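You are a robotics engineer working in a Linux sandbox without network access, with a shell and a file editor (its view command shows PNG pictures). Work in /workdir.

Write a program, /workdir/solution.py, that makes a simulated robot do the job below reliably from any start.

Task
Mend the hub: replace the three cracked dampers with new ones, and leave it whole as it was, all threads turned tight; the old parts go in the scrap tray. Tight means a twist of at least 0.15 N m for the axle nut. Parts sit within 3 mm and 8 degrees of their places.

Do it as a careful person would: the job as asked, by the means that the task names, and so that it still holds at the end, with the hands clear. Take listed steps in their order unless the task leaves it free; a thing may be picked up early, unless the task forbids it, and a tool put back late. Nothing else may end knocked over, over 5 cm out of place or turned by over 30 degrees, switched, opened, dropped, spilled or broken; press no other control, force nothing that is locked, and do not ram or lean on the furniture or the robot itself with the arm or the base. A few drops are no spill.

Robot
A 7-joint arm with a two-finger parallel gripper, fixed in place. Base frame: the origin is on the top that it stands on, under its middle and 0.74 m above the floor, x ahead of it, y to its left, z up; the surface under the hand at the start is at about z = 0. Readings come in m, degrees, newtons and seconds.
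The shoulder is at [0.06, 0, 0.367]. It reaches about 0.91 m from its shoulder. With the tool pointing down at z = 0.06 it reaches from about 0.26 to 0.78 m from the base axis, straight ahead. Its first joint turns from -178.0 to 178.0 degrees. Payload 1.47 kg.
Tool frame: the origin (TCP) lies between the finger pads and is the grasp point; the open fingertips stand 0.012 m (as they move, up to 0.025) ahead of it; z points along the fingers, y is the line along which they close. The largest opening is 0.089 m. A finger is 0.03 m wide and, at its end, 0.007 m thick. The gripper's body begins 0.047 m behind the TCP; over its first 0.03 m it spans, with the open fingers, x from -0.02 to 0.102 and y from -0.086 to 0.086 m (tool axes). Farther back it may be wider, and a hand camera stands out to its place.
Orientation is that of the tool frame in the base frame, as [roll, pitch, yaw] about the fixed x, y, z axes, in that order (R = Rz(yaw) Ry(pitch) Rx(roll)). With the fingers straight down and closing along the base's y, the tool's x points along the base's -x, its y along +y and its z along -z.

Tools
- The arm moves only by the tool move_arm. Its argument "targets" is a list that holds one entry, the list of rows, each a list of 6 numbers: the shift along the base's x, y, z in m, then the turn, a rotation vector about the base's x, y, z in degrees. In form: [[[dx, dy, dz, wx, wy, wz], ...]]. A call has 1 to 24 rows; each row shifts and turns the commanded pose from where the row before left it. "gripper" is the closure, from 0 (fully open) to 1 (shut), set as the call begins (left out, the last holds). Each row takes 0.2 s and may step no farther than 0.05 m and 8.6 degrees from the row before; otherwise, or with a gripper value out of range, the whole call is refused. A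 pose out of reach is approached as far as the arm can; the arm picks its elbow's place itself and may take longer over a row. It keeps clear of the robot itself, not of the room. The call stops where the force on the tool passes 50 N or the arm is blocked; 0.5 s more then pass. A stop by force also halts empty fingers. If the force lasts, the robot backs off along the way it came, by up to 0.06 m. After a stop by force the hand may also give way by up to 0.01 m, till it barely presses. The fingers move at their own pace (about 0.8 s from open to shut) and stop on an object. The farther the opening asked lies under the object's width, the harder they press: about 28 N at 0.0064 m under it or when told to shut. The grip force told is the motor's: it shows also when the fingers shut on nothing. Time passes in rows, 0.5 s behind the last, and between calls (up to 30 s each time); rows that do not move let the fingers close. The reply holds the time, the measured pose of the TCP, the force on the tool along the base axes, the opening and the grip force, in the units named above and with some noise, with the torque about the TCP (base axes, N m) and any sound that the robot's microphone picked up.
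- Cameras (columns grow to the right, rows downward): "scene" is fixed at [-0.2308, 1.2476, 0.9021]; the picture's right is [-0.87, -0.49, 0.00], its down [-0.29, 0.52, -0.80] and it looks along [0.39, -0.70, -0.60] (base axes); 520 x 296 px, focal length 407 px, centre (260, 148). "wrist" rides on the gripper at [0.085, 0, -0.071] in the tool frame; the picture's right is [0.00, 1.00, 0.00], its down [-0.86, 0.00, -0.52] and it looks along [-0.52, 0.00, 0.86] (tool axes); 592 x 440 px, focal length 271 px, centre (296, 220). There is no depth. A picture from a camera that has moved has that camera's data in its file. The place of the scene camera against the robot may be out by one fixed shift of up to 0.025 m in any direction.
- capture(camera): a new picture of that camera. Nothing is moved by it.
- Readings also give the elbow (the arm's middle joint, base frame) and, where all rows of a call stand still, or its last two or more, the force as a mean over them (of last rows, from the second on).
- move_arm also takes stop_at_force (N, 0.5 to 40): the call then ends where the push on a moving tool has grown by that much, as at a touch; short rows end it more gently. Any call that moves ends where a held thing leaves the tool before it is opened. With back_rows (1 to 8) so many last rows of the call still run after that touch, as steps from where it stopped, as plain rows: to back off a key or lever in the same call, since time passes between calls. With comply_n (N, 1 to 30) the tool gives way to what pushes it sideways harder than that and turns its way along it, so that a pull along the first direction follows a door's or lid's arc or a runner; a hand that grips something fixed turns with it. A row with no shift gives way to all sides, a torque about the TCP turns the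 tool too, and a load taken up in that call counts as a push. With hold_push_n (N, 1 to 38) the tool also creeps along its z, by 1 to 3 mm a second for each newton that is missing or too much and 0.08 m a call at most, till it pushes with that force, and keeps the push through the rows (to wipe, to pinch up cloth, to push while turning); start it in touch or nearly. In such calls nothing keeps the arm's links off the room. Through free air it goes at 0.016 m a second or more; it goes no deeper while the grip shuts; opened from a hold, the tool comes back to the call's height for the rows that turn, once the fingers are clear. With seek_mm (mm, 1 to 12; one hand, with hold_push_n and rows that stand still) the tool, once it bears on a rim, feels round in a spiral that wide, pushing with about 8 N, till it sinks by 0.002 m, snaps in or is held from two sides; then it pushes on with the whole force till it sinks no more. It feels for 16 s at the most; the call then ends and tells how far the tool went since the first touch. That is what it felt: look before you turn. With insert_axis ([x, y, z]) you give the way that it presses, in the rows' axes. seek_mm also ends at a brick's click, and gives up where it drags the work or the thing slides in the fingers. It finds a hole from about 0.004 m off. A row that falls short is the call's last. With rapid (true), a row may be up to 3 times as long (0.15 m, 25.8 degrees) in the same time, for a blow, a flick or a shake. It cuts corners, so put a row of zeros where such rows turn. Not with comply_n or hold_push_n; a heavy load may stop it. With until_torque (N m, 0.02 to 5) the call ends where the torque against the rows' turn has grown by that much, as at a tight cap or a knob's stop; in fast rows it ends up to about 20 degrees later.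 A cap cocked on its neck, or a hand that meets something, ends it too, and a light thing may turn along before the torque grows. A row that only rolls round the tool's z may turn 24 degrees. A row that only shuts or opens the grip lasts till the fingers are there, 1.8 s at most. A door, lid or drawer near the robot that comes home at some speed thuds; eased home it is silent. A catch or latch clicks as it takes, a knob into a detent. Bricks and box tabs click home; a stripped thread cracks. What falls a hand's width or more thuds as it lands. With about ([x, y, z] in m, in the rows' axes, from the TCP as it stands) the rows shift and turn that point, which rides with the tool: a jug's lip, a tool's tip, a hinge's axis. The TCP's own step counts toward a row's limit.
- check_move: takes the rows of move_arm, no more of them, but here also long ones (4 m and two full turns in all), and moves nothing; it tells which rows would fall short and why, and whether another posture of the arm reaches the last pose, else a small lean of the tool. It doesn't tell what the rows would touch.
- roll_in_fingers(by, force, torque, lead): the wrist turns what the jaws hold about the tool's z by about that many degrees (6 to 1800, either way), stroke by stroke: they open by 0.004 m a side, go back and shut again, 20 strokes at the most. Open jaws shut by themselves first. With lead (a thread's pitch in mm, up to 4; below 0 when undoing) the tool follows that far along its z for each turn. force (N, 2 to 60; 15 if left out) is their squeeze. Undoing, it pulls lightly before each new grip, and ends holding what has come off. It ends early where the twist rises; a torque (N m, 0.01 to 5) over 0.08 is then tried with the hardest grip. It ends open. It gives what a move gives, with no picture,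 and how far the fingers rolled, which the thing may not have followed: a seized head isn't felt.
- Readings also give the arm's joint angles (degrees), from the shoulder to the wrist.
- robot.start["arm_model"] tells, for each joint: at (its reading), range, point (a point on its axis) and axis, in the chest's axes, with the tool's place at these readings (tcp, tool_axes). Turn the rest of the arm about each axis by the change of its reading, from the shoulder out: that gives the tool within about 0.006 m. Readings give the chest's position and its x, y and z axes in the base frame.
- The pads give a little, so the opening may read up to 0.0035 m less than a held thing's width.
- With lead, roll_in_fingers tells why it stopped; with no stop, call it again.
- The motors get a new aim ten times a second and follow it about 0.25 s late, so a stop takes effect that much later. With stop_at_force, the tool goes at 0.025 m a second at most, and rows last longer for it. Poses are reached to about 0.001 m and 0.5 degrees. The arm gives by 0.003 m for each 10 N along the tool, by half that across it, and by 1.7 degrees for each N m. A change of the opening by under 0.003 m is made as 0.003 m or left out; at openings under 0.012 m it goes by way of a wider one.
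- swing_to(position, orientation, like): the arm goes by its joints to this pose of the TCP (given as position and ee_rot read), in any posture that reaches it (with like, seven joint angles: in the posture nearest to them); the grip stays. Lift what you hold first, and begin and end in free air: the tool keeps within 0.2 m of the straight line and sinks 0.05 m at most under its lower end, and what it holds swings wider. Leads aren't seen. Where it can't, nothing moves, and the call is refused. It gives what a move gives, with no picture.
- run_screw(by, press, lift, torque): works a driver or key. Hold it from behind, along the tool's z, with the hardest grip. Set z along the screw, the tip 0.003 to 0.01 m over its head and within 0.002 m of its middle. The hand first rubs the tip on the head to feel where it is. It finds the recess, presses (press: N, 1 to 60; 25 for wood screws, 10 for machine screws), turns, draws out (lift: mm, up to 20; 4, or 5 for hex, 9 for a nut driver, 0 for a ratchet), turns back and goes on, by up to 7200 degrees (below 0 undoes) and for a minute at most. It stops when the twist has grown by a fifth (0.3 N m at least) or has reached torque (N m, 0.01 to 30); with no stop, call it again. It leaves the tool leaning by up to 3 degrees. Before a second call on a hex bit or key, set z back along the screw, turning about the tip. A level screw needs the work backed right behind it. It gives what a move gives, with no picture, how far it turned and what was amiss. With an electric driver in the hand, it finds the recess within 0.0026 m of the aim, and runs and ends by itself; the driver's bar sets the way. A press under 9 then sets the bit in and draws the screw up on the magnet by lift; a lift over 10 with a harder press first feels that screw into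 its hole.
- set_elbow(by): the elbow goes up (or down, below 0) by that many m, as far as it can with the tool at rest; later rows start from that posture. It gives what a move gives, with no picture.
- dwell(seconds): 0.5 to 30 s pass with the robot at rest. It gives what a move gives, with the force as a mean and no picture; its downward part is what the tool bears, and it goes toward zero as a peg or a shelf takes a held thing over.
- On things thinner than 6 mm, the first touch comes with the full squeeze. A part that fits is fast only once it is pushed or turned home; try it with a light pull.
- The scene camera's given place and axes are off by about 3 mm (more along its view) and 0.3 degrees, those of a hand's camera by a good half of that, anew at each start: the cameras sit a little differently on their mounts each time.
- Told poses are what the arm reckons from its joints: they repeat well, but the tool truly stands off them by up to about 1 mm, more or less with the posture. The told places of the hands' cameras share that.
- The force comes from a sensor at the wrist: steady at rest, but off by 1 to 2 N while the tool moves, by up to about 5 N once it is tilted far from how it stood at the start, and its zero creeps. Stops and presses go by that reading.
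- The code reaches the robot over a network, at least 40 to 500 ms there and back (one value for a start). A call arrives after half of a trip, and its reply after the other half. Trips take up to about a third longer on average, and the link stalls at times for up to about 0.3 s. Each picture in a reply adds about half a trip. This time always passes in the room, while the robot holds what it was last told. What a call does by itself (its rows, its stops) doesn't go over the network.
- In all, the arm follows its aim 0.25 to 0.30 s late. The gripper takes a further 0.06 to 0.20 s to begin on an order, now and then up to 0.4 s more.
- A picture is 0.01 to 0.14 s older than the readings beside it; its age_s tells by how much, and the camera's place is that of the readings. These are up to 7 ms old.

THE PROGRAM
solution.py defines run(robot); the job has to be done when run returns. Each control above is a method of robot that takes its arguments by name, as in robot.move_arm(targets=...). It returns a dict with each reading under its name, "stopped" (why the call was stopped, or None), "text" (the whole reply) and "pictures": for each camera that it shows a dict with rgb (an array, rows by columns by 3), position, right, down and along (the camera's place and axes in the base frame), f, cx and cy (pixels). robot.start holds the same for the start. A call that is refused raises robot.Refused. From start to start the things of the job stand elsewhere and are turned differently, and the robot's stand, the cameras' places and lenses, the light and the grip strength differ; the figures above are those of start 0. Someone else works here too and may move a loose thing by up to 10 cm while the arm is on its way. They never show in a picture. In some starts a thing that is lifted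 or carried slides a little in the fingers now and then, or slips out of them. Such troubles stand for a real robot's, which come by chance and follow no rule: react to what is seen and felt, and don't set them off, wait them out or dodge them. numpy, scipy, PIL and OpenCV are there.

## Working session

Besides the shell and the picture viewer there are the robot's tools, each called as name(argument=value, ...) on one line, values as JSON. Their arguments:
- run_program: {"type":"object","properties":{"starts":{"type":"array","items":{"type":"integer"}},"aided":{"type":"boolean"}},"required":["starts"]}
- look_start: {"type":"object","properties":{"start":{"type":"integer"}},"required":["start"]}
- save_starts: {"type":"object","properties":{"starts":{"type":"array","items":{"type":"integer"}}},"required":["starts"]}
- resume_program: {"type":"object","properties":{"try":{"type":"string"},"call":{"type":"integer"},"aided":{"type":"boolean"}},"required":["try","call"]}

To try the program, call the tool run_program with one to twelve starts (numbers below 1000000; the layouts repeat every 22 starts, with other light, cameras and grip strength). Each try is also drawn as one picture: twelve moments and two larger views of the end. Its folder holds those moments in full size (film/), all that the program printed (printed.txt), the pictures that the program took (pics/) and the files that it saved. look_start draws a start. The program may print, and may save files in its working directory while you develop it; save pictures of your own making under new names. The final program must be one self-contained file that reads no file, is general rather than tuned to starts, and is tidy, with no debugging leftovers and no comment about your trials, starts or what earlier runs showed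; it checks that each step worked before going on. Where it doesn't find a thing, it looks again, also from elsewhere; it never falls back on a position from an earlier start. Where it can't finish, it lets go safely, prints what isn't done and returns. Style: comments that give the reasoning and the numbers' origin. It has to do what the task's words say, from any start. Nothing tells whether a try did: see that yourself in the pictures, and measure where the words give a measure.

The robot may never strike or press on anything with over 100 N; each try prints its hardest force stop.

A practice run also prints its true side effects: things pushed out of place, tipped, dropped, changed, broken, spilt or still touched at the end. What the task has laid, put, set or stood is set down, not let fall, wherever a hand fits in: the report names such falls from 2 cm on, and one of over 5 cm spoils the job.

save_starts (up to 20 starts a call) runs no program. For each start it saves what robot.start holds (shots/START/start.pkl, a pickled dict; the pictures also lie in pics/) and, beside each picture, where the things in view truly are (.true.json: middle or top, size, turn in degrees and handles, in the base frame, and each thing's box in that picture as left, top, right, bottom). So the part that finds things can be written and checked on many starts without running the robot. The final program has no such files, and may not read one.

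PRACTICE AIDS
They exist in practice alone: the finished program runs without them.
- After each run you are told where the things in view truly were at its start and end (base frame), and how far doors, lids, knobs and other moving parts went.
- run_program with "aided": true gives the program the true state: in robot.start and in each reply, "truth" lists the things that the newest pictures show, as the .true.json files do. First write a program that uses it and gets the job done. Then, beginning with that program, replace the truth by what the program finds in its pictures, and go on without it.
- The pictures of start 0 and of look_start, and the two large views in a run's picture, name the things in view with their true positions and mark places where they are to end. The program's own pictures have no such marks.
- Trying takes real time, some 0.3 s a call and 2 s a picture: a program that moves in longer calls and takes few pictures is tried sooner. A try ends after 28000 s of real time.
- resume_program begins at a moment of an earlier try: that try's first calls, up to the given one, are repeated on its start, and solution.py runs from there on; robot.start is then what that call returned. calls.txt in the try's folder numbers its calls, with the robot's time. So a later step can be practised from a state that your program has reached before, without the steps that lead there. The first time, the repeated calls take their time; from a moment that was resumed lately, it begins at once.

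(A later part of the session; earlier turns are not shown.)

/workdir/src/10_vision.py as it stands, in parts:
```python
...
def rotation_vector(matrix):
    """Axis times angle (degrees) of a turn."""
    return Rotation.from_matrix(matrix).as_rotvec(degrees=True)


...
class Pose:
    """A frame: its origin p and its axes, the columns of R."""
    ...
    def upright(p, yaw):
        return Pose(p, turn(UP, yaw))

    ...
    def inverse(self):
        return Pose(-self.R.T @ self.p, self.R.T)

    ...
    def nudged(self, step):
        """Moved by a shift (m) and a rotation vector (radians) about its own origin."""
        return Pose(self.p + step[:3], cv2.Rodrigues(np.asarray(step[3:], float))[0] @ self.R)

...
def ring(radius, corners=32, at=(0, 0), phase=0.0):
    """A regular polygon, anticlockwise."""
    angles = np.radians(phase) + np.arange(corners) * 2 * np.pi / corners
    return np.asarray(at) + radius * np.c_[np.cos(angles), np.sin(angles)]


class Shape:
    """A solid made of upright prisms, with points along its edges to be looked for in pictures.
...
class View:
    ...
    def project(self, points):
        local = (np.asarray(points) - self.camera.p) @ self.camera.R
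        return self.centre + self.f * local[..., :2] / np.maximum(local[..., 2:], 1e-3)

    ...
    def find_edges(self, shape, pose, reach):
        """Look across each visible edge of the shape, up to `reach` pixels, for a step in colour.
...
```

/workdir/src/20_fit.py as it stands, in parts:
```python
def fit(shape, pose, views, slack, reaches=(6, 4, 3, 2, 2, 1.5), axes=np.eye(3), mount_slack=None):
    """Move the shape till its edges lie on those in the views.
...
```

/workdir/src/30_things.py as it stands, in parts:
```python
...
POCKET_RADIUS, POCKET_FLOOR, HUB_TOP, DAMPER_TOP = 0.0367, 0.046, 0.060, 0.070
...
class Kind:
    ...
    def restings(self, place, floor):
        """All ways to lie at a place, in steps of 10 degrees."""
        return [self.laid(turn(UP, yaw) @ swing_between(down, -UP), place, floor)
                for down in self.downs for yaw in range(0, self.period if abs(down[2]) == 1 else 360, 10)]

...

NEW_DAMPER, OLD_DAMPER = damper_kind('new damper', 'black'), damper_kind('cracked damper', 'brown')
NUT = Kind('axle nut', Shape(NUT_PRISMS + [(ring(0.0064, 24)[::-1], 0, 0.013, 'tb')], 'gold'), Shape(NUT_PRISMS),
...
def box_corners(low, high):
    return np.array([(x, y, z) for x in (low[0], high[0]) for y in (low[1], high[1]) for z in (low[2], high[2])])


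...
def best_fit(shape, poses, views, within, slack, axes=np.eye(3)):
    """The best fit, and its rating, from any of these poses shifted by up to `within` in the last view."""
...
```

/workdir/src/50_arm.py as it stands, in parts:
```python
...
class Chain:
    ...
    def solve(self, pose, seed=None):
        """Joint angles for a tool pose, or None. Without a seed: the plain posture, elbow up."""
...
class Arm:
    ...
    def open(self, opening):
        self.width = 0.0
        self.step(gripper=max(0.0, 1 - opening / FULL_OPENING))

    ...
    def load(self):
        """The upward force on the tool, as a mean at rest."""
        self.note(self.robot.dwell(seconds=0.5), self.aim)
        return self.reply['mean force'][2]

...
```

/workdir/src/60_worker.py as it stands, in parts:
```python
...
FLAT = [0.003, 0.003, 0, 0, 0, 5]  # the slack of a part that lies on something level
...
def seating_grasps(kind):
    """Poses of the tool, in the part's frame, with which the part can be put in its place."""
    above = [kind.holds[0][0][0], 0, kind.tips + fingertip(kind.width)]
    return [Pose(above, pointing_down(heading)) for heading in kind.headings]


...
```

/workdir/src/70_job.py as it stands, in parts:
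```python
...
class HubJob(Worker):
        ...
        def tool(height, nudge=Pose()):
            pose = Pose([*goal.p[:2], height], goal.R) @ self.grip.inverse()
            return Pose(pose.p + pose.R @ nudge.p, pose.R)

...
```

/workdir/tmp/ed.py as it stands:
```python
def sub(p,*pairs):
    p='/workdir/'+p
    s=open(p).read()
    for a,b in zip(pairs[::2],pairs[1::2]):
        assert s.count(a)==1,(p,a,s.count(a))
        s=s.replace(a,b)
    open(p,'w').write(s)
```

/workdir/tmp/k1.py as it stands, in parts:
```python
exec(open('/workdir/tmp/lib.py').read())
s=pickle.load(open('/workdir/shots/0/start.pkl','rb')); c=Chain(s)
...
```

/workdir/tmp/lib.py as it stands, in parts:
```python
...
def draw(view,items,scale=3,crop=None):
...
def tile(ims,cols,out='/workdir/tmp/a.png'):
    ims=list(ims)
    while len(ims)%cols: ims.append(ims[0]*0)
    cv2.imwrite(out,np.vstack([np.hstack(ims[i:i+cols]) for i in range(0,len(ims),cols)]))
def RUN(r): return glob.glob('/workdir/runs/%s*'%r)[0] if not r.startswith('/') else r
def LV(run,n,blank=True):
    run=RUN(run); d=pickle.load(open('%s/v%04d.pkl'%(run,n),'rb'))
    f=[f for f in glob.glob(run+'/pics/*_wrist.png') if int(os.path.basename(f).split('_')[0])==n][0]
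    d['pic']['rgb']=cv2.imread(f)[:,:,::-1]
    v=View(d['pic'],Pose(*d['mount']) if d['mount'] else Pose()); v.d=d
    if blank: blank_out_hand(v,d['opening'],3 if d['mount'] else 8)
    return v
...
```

```bash
cd /workdir; grep REFUSED runs/016_start2/log.txt; grep -n -B3 -A3 "STEP" runs/016_start2/log.txt | cut -c1-150 | head -5; python3 - <<'E'
exec(open('/workdir/tmp/ed.py').read())
sub('tmp/lib.py',"""    f=[f for f in glob.glob(run+'/pics/*_wrist.png') if int(os.path.basename(f).split('_')[0])==n][0]
""","""    vs=sorted(glob.glob(run+'/v*.pkl')); fs=sorted(glob.glob(run+'/pics/*_wrist.png'),key=lambda f:int(os.path.basename(f).split('_')[0]))
    f=fs[len(fs)-len(vs)+vs.index('%s/v%04d.pkl'%(run,n))]
""")
exec(open('/workdir/tmp/lib.py').read())
ims=[]
for n in (210,215,219):
    v=LV('016_start2',n); print(v.d['held'], v.d['grip'])
    t=[t for t in v.d['truth'] if t['name']=='new damper']; print(t)
    g=seating_grasps(NEW_DAMPER)[0].inverse()
    pose=v.tool@g if n>210 else Pose.upright([.6254,.2875,.009],-73)
    ims.append(draw(v,[(NEW_DAMPER.shape,pose)],3,560))
    im=cv2.resize(v.rgb[:,:,::-1],None,fx=3,fy=3,interpolation=cv2.INTER_CUBIC)
    v2=LV('016_start2',n); v2.rgb=(255*(v2.rgb/255.)**0.55).astype(np.uint8)
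    im=draw(v2,[(Shape([(ring(.001,4),0.012,0.0121,'t')]),pose)],3,560); ims.append(im)
tile(ims[0::2]+ims[1::2],3)
E
```

```text
 266.1  155        REFUSED swing_to it found no way there; nothing moved
1:   0.0    0  #### STEP 0 find the things
2-   0.0    0  survey
3-   0.0    0    travel
4-   3.9    1      . swing_to dq=0 q=[-16, -47, 0, 141, 0, 51, 0] -> [ 416.1 -100.7  500.3] e [0.1 0.2 0.3] F [-0.1, -0.1, -0.6] Mz 0.01 w 0.0887 ff 0
--
None None
[{'name': 'new damper', 'centre': [0.625, 0.286, 0.021], 'size': [0.028, 0.054, 0.024], 'yaw': -74.0, 'tilt': 0, 'foot_top_z': [0.009, 0.033]}, {'name': 'new damper', 'centre': [0.701, 0.184, 0.021], 'size': [0.028, 0.054, 0.024], 'yaw': -57.0, 'tilt': 0, 'foot_top_z': [0.009, 0.033]}, {'name': 'new damper', 'centre': [0.844, 0.262, 0.014], 'size': [0.028, 0.054, 0.024], 'yaw': -141.0, 'tilt': 90, 'foot_top_z': [0.0, 0.028]}]
new damper (array([-0.00695342, -0.00006295,  0.03820093]), array([[ 0.9999971 ,  0.00240933,  0.        ],
       [ 0.0024093 , -0.99998339,  0.00523596],
       [ 0.00001262, -0.00523595, -0.99998629]]))
[{'name': 'new damper', 'centre': [0.625, 0.287, 0.056], 'size': [0.028, 0.054, 0.024], 'yaw': -74.0, 'tilt': 1, 'foot_top_z': [0.043, 0.068]}, {'name': 'new damper', 'centre': [0.701, 0.184, 0.021], 'size': [0.028, 0.054, 0.024], 'yaw': -57.0, 'tilt': 0, 'foot_top_z': [0.009, 0.033]}, {'name': 'new damper', 'centre': [0.844, 0.262, 0.014], 'size': [0.028, 0.054, 0.024], 'yaw': -141.0, 'tilt': 90, 'foot_top_z': [0.0, 0.028]}]
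new damper (array([-0.01112527, -0.00061618,  0.04112243]), array([[ 0.99694505,  0.01682789,  0.07669474],
       [ 0.01669931, -0.99978903,  0.00360013],
       [ 0.07674925, -0.00246257, -0.99696571]]))
[{'name': 'new damper', 'centre': [0.516, 0.188, 0.091], 'size': [0.028, 0.054, 0.024], 'yaw': 77.0, 'tilt': 5, 'foot_top_z': [0.077, 0.104]}, {'name': 'new damper', 'centre': [0.701, 0.184, 0.021], 'size': [0.028, 0.054, 0.024], 'yaw': -57.0, 'tilt': 0, 'foot_top_z': [0.009, 0.033]}, {'name': 'new damper', 'centre': [0.844, 0.262, 0.014], 'size': [0.028, 0.054, 0.024], 'yaw': -141.0, 'tilt': 90, 'foot_top_z': [0.0, 0.028]}]
```

View /workdir/tmp/a.png

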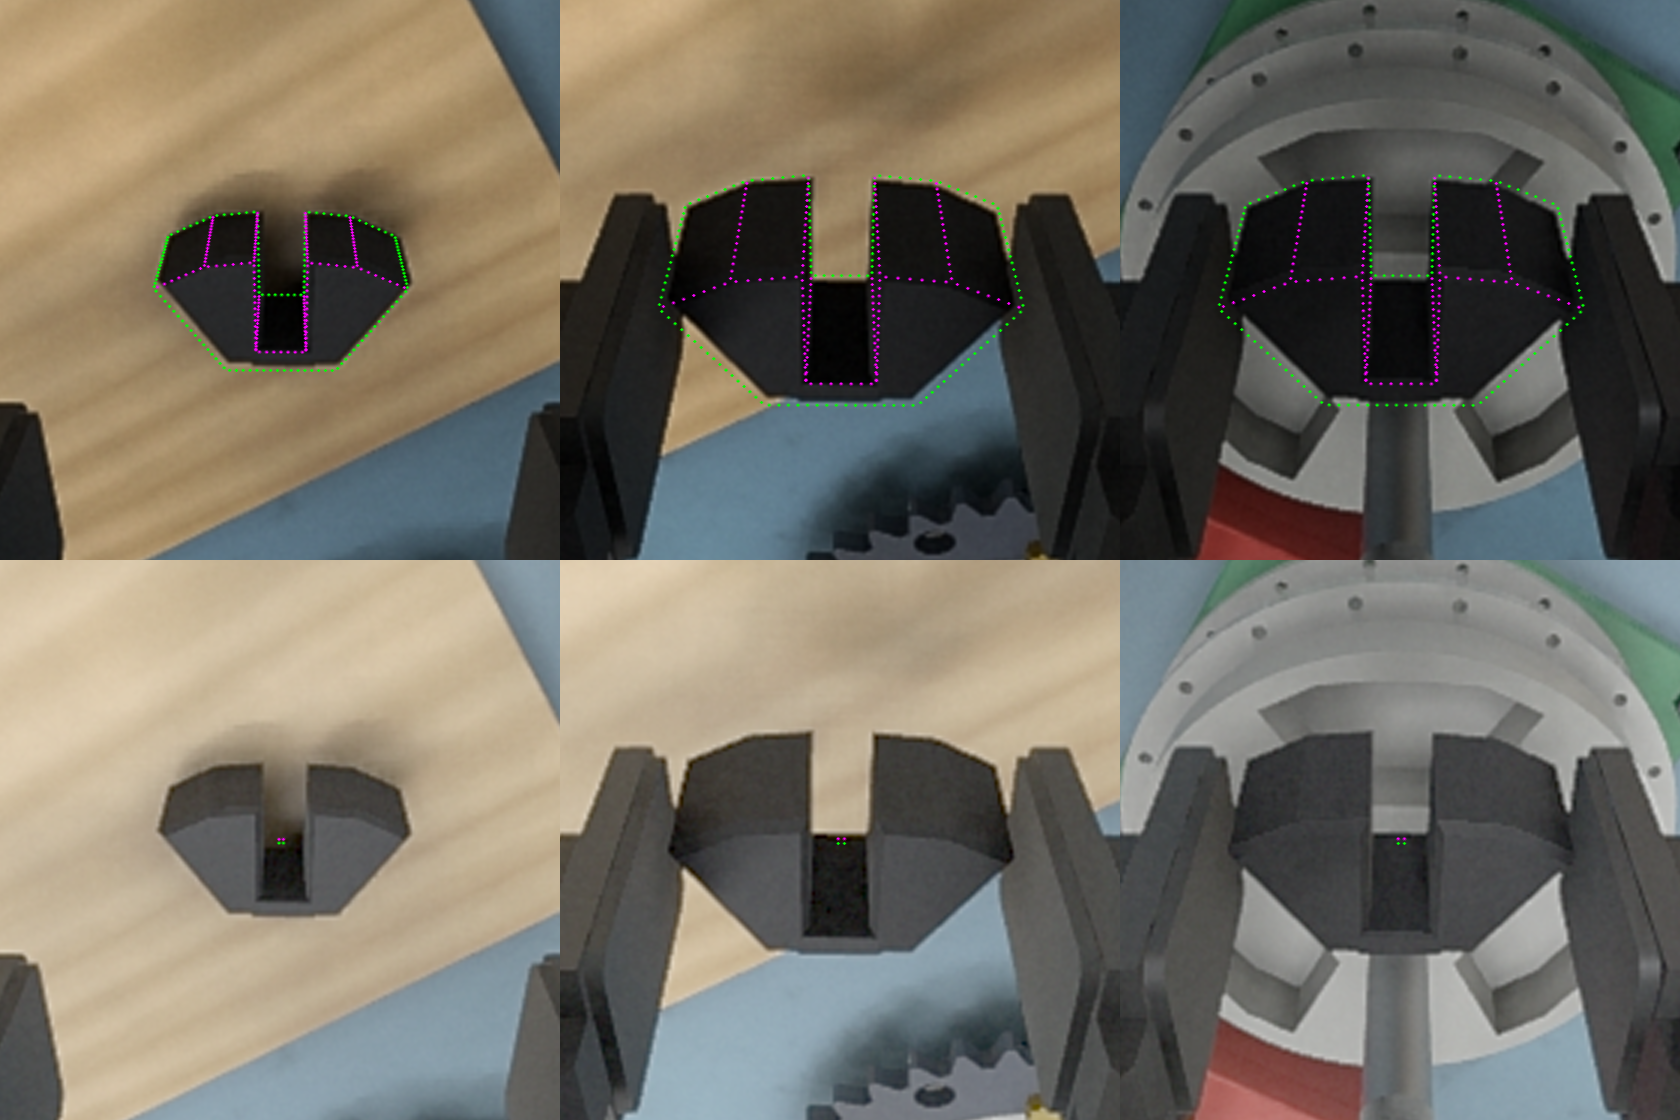

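```bash
cd /workdir; python3 - <<'E'
exec(open('/workdir/tmp/lib.py').read())
ims=[]
for run,n in (('016_start2',215),('016_start2',219),('016_start2',205),('016_start2',207)):
    v=LV(run,n)
    t=[t for t in v.d['truth'] if t['name']=='new damper'][0]
    c=v.project(np.array(t['centre'])); r=int(0.036*v.f/np.linalg.norm(v.camera.p-t['centre']))
    u0,v0=int(c[0])-r,int(c[1])-r*3//4
    crop=v.rgb[v0:v0+r*3//2,u0:u0+2*r,::-1]
    crop=cv2.resize(crop,(800,600),interpolation=cv2.INTER_LANCZOS4)
    ims.append(np.clip(crop.astype(float)*3.2,0,255).astype(np.uint8))
tile(ims,2)
E
```

```text
(no output)
```

View /workdir/tmp/a.png

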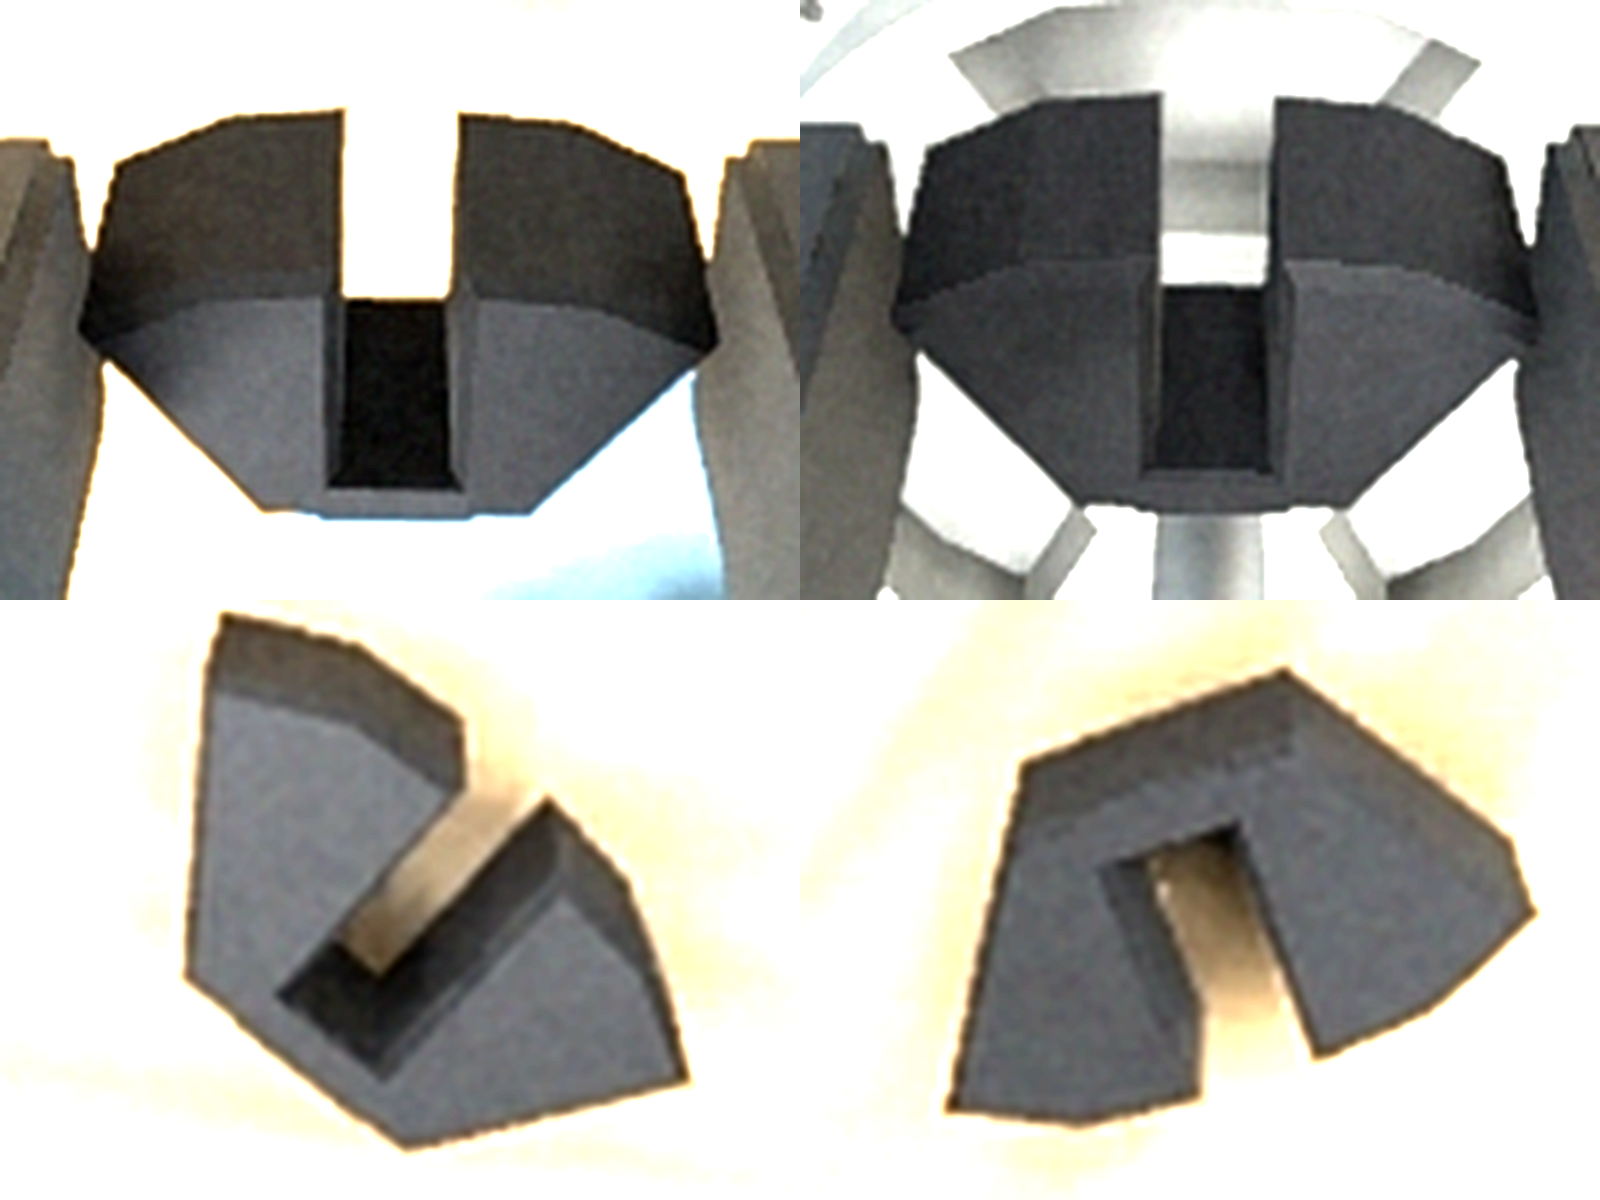

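```bash
cd /workdir; grep -n -E "examine|capture" runs/016_start2/log.txt | head -20 | cut -c1-120; python3 - <<'E'
exec(open('/workdir/tmp/lib.py').read())
ims=[]
for run in sorted(glob.glob('/workdir/runs/01[0-9]*')):
  for f in sorted(glob.glob(run+'/v*.pkl')):
    d=pickle.load(open(f,'rb'))
    if 'mount' not in d: continue
    for t in d['truth'] or []:
        if t['name']=='new damper' and t['tilt']>10 and np.linalg.norm(d['pic']['position']-np.array(t['centre']))<0.26:
            v=LV(run,d['n'])
            c=v.project(np.array(t['centre'])); r=int(0.036*v.f/np.linalg.norm(v.camera.p-t['centre']))
            u0,v0=int(c[0])-r,int(c[1])-r
            if min(u0,v0)<0 or u0+2*r>592 or v0+2*r>400: continue
            crop=v.rgb[v0:v0+2*r,u0:u0+2*r,::-1]
            crop=cv2.resize(crop,(500,500),interpolation=cv2.INTER_LANCZOS4)
            ims.append(np.clip(crop.astype(float)*2.6,0,255).astype(np.uint8)); print(run[-12:],d['n'],t)
tile(ims[:9],3)
E
```

```text
5:   3.9    2    capture
8:   5.5    4    capture
11:   7.9    6    capture
14:  10.1    8    capture
22:  14.2   10    capture
25:  17.4   12    capture
28:  20.6   14    capture
31:  23.8   16    capture
38:  23.8   16    examine new damper [0.651 0.228 0.019]
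41:  29.1   18      capture
44:  32.9   20      capture
49:  32.9   20    examine new damper [0.699 0.185 0.019]
52:  38.1   22      capture
55:  41.9   24      capture
60:  41.9   24    examine new damper [0.839 0.26  0.012]
63:  47.2   26      capture
66:  51.1   28      capture
145: 159.1   89      capture
154: 166.1   93      capture
166: 174.9   98        capture
s/015_start2 22 {'name': 'new damper', 'centre': [0.844, 0.262, 0.014], 'size': [0.028, 0.054, 0.024], 'yaw': -141.0, 'tilt': 90, 'foot_top_z': [0.0, 0.028]}
s/015_start2 26 {'name': 'new damper', 'centre': [0.844, 0.262, 0.014], 'size': [0.028, 0.054, 0.024], 'yaw': -141.0, 'tilt': 90, 'foot_top_z': [0.0, 0.028]}
s/015_start2 28 {'name': 'new damper', 'centre': [0.844, 0.262, 0.014], 'size': [0.028, 0.054, 0.024], 'yaw': -141.0, 'tilt': 90, 'foot_top_z': [0.0, 0.028]}
s/016_start2 22 {'name': 'new damper', 'centre': [0.844, 0.262, 0.014], 'size': [0.028, 0.054, 0.024], 'yaw': -141.0, 'tilt': 90, 'foot_top_z': [0.0, 0.028]}
s/016_start2 26 {'name': 'new damper', 'centre': [0.844, 0.262, 0.014], 'size': [0.028, 0.054, 0.024], 'yaw': -141.0, 'tilt': 90, 'foot_top_z': [0.0, 0.028]}
s/016_start2 28 {'name': 'new damper', 'centre': [0.844, 0.262, 0.014], 'size': [0.028, 0.054, 0.024], 'yaw': -141.0, 'tilt': 90, 'foot_top_z': [0.0, 0.028]}
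```

View /workdir/tmp/a.png

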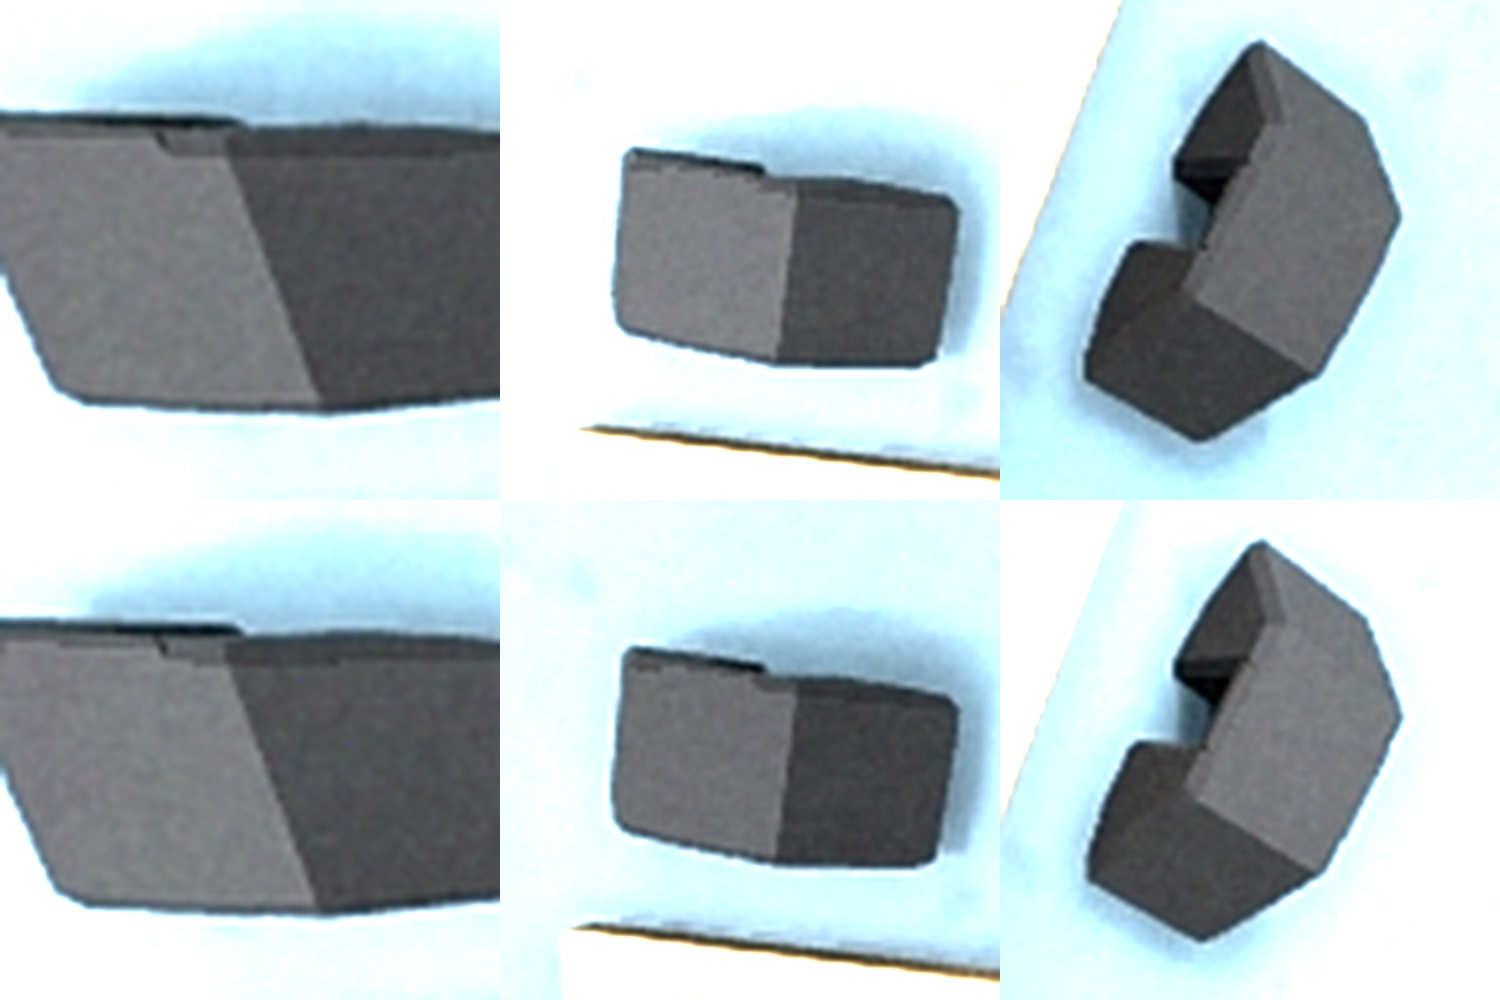

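```bash
cd /workdir; cat > tmp/fitdamper.py <<'E'
exec(open('/workdir/tmp/lib.py').read())
from scipy.optimize import least_squares
import re
items=[]
for run in ['015_start0','015_start2','016_start0','016_start2']:
  run=RUN(run)
  for f in sorted(glob.glob(run+'/v*.pkl')):
    d=pickle.load(open(f,'rb'))
    if not d.get('mount') or d['n']>225: continue
    for t in d['truth'] or []:
        if t['name']=='new damper' and np.linalg.norm(d['pic']['position']-np.array(t['centre']))<0.26:
            v=LV(run,d['n']); c=np.array(t['centre']); px=v.project(c)
            if not(60<px[0]<530 and 50<px[1]<330): continue
            held=d['held']=='new damper' and t['centre'][2]>0.03
            if d['held'] and not held: continue
            if held:
                pose=v.tool@seating_grasps(NEW_DAMPER)[0].inverse(); sl=[.002,.002,.0003,1,1,1]
            elif t['tilt']>80:
                pose,_=best_fit(NEW_DAMPER.shape,NEW_DAMPER.restings(c,0),[v],0.01,FLAT); sl=FLAT
                if pose.R[:2,2]@c[:2]<0: pose=pose@Pose([0,0,.024],np.diag([1,-1,-1]))
            else: pose=Pose.upright(c-[0,0,.012],t['yaw']); pose.p[2]=0.009; sl=FLAT
            if not held: pose=fit(NEW_DAMPER.shape,pose,[v],sl)[0]
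            pts,nor,off,sharp,out=v.find_edges(NEW_DAMPER.shape,pose,3.5)
            k=out&(sharp>0.8)
            if k.sum()<40: continue
            items.append((v,pose,(v.project(pose@pts)+nor*off[:,None])[k],np.array(sl,float),run[-10:],d['n'],held))
print(len(items),[(i[4][:3]+i[4][-1],i[5],len(i[2])) for i in items])
def solids(th):
    xb,yb,xc,yc,xd,yd,xe,ye,H,ct,cb,it_b,it_f,it_o,it_s,ib,wx0,wx1,wy,wH=th/1000
    def lobe(b,f,o,s):
        P=np.array([(xb,-ye),(xb,-yb),(xc,-yc),(xd,-yd),(xe,-ye)]); ins=[b,f,o,o,s]
        e=np.roll(P,-1,0)-P; n=np.c_[e[:,1],-e[:,0]]/np.linalg.norm(e,axis=1)[:,None]
        off=(n*P).sum(1)-ins
        return np.array([np.linalg.solve([n[i-1],n[i]],[off[i-1],off[i]]) for i in range(5)])
    L=[(lobe(0,0,ib,0),0),(lobe(0,0,0,0),cb),(lobe(0,0,0,0),H-ct),(lobe(it_b,it_f,it_o,it_s),H)]
    l=np.vstack([np.c_[o,np.full(5,z)] for o,z in L])
    web=box_corners((wx0,-wy,0),(wx1,wy,wH))
    return [s-[POCKET_RADIUS,0,0] for s in (l,l*[1,-1,1],web)],L
def sd(poly,q):
    e=np.roll(poly,-1,0)-poly; n=np.c_[e[:,1],-e[:,0]]/np.linalg.norm(e,axis=1)[:,None]
    return (q@n.T-(n*poly).sum(1)).max(1)
th0=np.array([23,12.2,44.2,26.6,49.4,15.8,50.5,5.5,24,2.5,1.5,1.2,1.2,1.2,1.2,1.2,23.3,28,8,24.])
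sig=np.array([1,1,1,1,1,1,1,1,.1,1,1,1,1,1,1,1,1,1,1,1.])
def one(S,it,x):
    v,pose,q,sl=it[:4]
    p=pose.nudged(x*sl*[1,1,1,np.pi/180,np.pi/180,np.pi/180])
    ds=[]
    for s in S:
        px=v.project(p@s); h=cv2.convexHull(px.astype(np.float32),returnPoints=False)[:,0]
        ds.append(sd(px[h],q))
    return np.min(ds,0),p
def res(x):
    th=x[:20]; S,_=solids(th)
    r=[(th-th0)/sig*.5,[(th[0]+th[6]-73.4)*5]]
    for i,it in enumerate(items):
        xi=x[20+6*i:26+6*i]; r+= [one(S,it,xi)[0],xi*.5]
    return np.concatenate(r)
r=least_squares(res,np.r_[th0,np.zeros(6*len(items))],loss='cauchy',f_scale=.4,diff_step=None,max_nfev=25)
th=r.x[:20]; print(dict(zip('xb,yb,xc,yc,xd,yd,xe,ye,H,ct,cb,it_b,it_f,it_o,it_s,ib,wx0,wx1,wy,wH'.split(','),th.round(2))))
S,L=solids(th)
for o,z in L: print(round(z*1000,1),(o*1000).round(1).tolist())
for i,it in enumerate(items):
    d,p=one(S,it,r.x[20+6*i:26+6*i]); print(it[4:],'med %.2f mad %.2f'%(np.median(d),np.median(abs(d))),((p.p-it[1].p)*1000).round(1),rotation_vector(p.R@it[1].R.T).round(1))
E
time python3 tmp/fitdamper.py
```

```text
55 [('0150', 19, 141), ('0150', 19, 156), ('0150', 21, 157), ('0150', 21, 137), ('0150', 23, 152), ('0150', 25, 110), ('0150', 25, 141), ('0150', 27, 154), ('0150', 29, 143), ('0150', 29, 134), ('0150', 31, 154), ('0150', 33, 113), ('0150', 33, 141), ('0150', 35, 124), ('0150', 35, 135), ('0150', 37, 142), ('0150', 37, 161), ('0152', 18, 152), ('0152', 18, 103), ('0152', 20, 149), ('0152', 20, 146), ('0152', 22, 152), ('0152', 22, 146), ('0152', 24, 132), ('0152', 24, 151), ('0152', 26, 114), ('0152', 28, 131), ('0160', 19, 133), ('0160', 19, 157), ('0160', 21, 160), ('0160', 21, 136), ('0160', 23, 151), ('0160', 25, 142), ('0160', 25, 138), ('0160', 27, 124), ('0160', 27, 137), ('0160',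 29, 142), ('0160', 29, 160), ('0162', 18, 152), ('0162', 18, 105), ('0162', 20, 150), ('0162', 20, 145), ('0162', 22, 152), ('0162', 22, 147), ('0162', 24, 135), ('0162', 24, 150), ('0162', 26, 114), ('0162', 28, 130), ('0162', 195, 132), ('0162', 195, 125), ('0162', 205, 146), ('0162', 207, 151), ('0162', 210, 134), ('0162', 215, 108), ('0162', 219, 107)]
{'xb': np.float64(22.63), 'yb': np.float64(12.56), 'xc': np.float64(44.19), 'yc': np.float64(27.09), 'xd': np.float64(49.7), 'yd': np.float64(16.09), 'xe': np.float64(50.73), 'ye': np.float64(5.12), 'H': np.float64(23.47), 'ct': np.float64(2.62), 'cb': np.float64(0.46), 'it_b': np.float64(1.86), 'it_f': np.float64(2.06), 'it_o': np.float64(1.93), 'it_s': np.float64(1.58), 'ib': np.float64(0.27), 'wx0': np.float64(22.64), 'wx1': np.float64(27.5), 'wy': np.float64(6.64), 'wH': np.float64(22.19)}
0 [[22.6, -5.1], [22.6, -12.6], [44.0, -26.9], [49.4, -16.0], [50.5, -5.1]]
0.5 [[22.6, -5.1], [22.6, -12.6], [44.2, -27.1], [49.7, -16.1], [50.7, -5.1]]
20.9 [[22.6, -5.1], [22.6, -12.6], [44.2, -27.1], [49.7, -16.1], [50.7, -5.1]]
23.5 [[24.5, -6.7], [24.5, -11.3], [43.5, -24.1], [47.8, -15.5], [48.6, -6.7]]
('015_start0', 19, False) med -0.00 mad 0.09 [-0.4  0.5  0. ] [ 0.   0.  -0.9]
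('015_start0', 19, False) med 0.04 mad 0.09 [-0.5  0.1  0. ] [0.  0.  0.2]
('015_start0', 21, False) med 0.02 mad 0.06 [ 0.3 -0.4  0. ] [0.  0.  0.4]
('015_start0', 21, False) med -0.02 mad 0.08 [-1.1 -3.   0. ] [0.  0.  0.1]
('015_start0', 23, False) med 0.04 mad 0.07 [-0.5  0.5  0. ] [0.  0.  0.5]
('015_start0', 25, False) med 0.03 mad 0.06 [ 0.2 -0.1  0. ] [0.  0.  0.4]
('015_start0', 25, False) med -0.02 mad 0.09 [-0.9 -2.2  0. ] [ 0.   0.  -0.1]
('015_start0', 27, False) med 0.03 mad 0.07 [-0.5  0.2  0. ] [0. 0. 1.]
('015_start0', 29, False) med 0.05 mad 0.10 [1.7 0.8 0. ] [ 0.   0.  -0.2]
('015_start0', 29, False) med 0.03 mad 0.07 [ 0.2 -0.4  0. ] [0.  0.  0.7]
('015_start0', 31, False) med 0.03 mad 0.08 [-0.5  0.5  0. ] [0.  0.  0.5]
('015_start0', 33, False) med 0.04 mad 0.07 [ 0.2 -0.2  0. ] [0.  0.  0.3]
('015_start0', 33, False) med -0.05 mad 0.09 [-1.  -2.2  0. ] [ 0.   0.  -0.1]
('015_start0', 35, False) med 0.03 mad 0.06 [-0.4  0.3  0. ] [ 0.   0.  -0.3]
('015_start0', 35, False) med 0.05 mad 0.07 [-0.2 -0.7  0. ] [0.  0.  0.7]
('015_start0', 37, False) med -0.01 mad 0.08 [0.6 0.1 0. ] [0.  0.  0.3]
('015_start0', 37, False) med -0.00 mad 0.08 [0.2 0.1 0. ] [ 0.   0.  -0.6]
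('015_start2', 18, False) med -0.05 mad 0.07 [-0.3  0.2  0. ] [ 0.   0.  -0.5]
('015_start2', 18, False) med 0.02 mad 0.06 [ 0.2 -0.   0. ] [ 0.   0.  -0.2]
('015_start2', 20, False) med -0.07 mad 0.11 [ 0.  -0.7  0. ] [ 0.   0.  -0.3]
('015_start2', 20, False) med -0.10 mad 0.11 [ 0.8 -1.5  0. ] [ 0.   0.  -1.3]
('015_start2', 22, False) med -0.04 mad 0.09 [-0.2  0.1  0. ] [ 0.   0.  -0.1]
('015_start2', 22, False) med -0.04 mad 0.08 [-0.5  0.3  0. ] [ 0.   0.  -0.1]
('015_start2', 24, False) med 0.00 mad 0.08 [-0.7 -0.3  0. ] [0.  0.  0.1]
('015_start2', 24, False) med -0.05 mad 0.10 [-0.1 -0.6  0. ] [0.  0.  0.1]
('015_start2', 26, False) med 0.04 mad 0.12 [ 0.5 -0.1  0. ] [ 0.  -0.  -0.6]
('015_start2', 28, False) med 0.01 mad 0.18 [ 1.5 -0.9  0. ] [ 0.  0. -1.]
('016_start0', 19, False) med -0.01 mad 0.08 [-0.4  0.5  0. ] [ 0.   0.  -0.9]
('016_start0', 19, False) med 0.04 mad 0.09 [-0.5  0.   0. ] [0.  0.  0.1]
('016_start0', 21, False) med 0.04 mad 0.07 [ 0.3 -0.4  0. ] [0.  0.  0.3]
('016_start0', 21, False) med 0.01 mad 0.11 [-1. -3.  0.] [0.  0.  0.1]
('016_start0', 23, False) med -0.01 mad 0.07 [-0.5  0.2  0. ] [0.  0.  1.2]
('016_start0', 25, False) med 0.06 mad 0.10 [1.7 0.7 0. ] [ 0.   0.  -0.3]
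('016_start0', 25, False) med 0.01 mad 0.05 [ 0.3 -0.4  0. ] [0.  0.  0.7]
('016_start0', 27, False) med 0.03 mad 0.06 [-0.4  0.3  0. ] [ 0.   0.  -0.3]
('016_start0', 27, False) med 0.04 mad 0.07 [-0.2 -0.7  0. ] [0.  0.  0.8]
('016_start0', 29, False) med -0.01 mad 0.06 [0.7 0.1 0. ] [0.  0.  0.3]
('016_start0', 29, False) med -0.01 mad 0.07 [0.2 0.1 0. ] [ 0.   0.  -0.8]
('016_start2', 18, False) med -0.06 mad 0.11 [-0.4  0.3  0. ] [ 0.   0.  -0.2]
('016_start2', 18, False) med 0.01 mad 0.06 [ 0.2 -0.   0. ] [ 0.   0.  -0.2]
('016_start2', 20, False) med -0.07 mad 0.10 [ 0.  -0.9  0. ] [0.  0.  0.5]
('016_start2', 20, False) med -0.07 mad 0.08 [ 0.7 -1.5  0. ] [ 0.   0.  -0.9]
('016_start2', 22, False) med -0.07 mad 0.10 [-0.2  0.2  0. ] [0.  0.  0.4]
('016_start2', 22, False) med -0.05 mad 0.06 [-0.4  0.4  0. ] [0.  0.  0.3]
('016_start2', 24, False) med 0.01 mad 0.08 [-0.7 -0.3  0. ] [0.  0.  0.3]
('016_start2', 24, False) med -0.07 mad 0.09 [-0.1 -0.6  0. ] [0. 0. 0.]
('016_start2', 26, False) med 0.07 mad 0.12 [ 0.5 -0.   0. ] [ 0.   0.  -0.6]
('016_start2', 28, False) med 0.01 mad 0.18 [ 1.6 -0.9  0. ] [ 0.  -0.  -1.1]
('016_start2', 195, False) med 0.01 mad 0.07 [-0.6 -0.2  0. ] [0.  0.  0.2]
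('016_start2', 195, False) med 0.04 mad 0.11 [0.2 0.5 0. ] [0.  0.  0.7]
('016_start2', 205, False) med -0.06 mad 0.08 [-0.4  0.2  0. ] [ 0.   0.  -0.6]
('016_start2', 207, False) med -0.06 mad 0.08 [ 0.1 -1.1  0. ] [ 0.   0.  -0.2]
('016_start2', 210, False) med -0.01 mad 0.08 [-0.7 -0.2  0. ] [ 0.   0.  -0.7]
('016_start2', 215, True) med -0.04 mad 0.16 [-0.2  0.9 -0.1] [ 0.2  0.1 -0.8]
('016_start2', 219, True) med -0.01 mad 0.20 [-0.2 -0.7 -0.1] [-0.1 -0.  -0.8]
real	0m51.232s
user	0m50.600s
sys	0m0.540s
```

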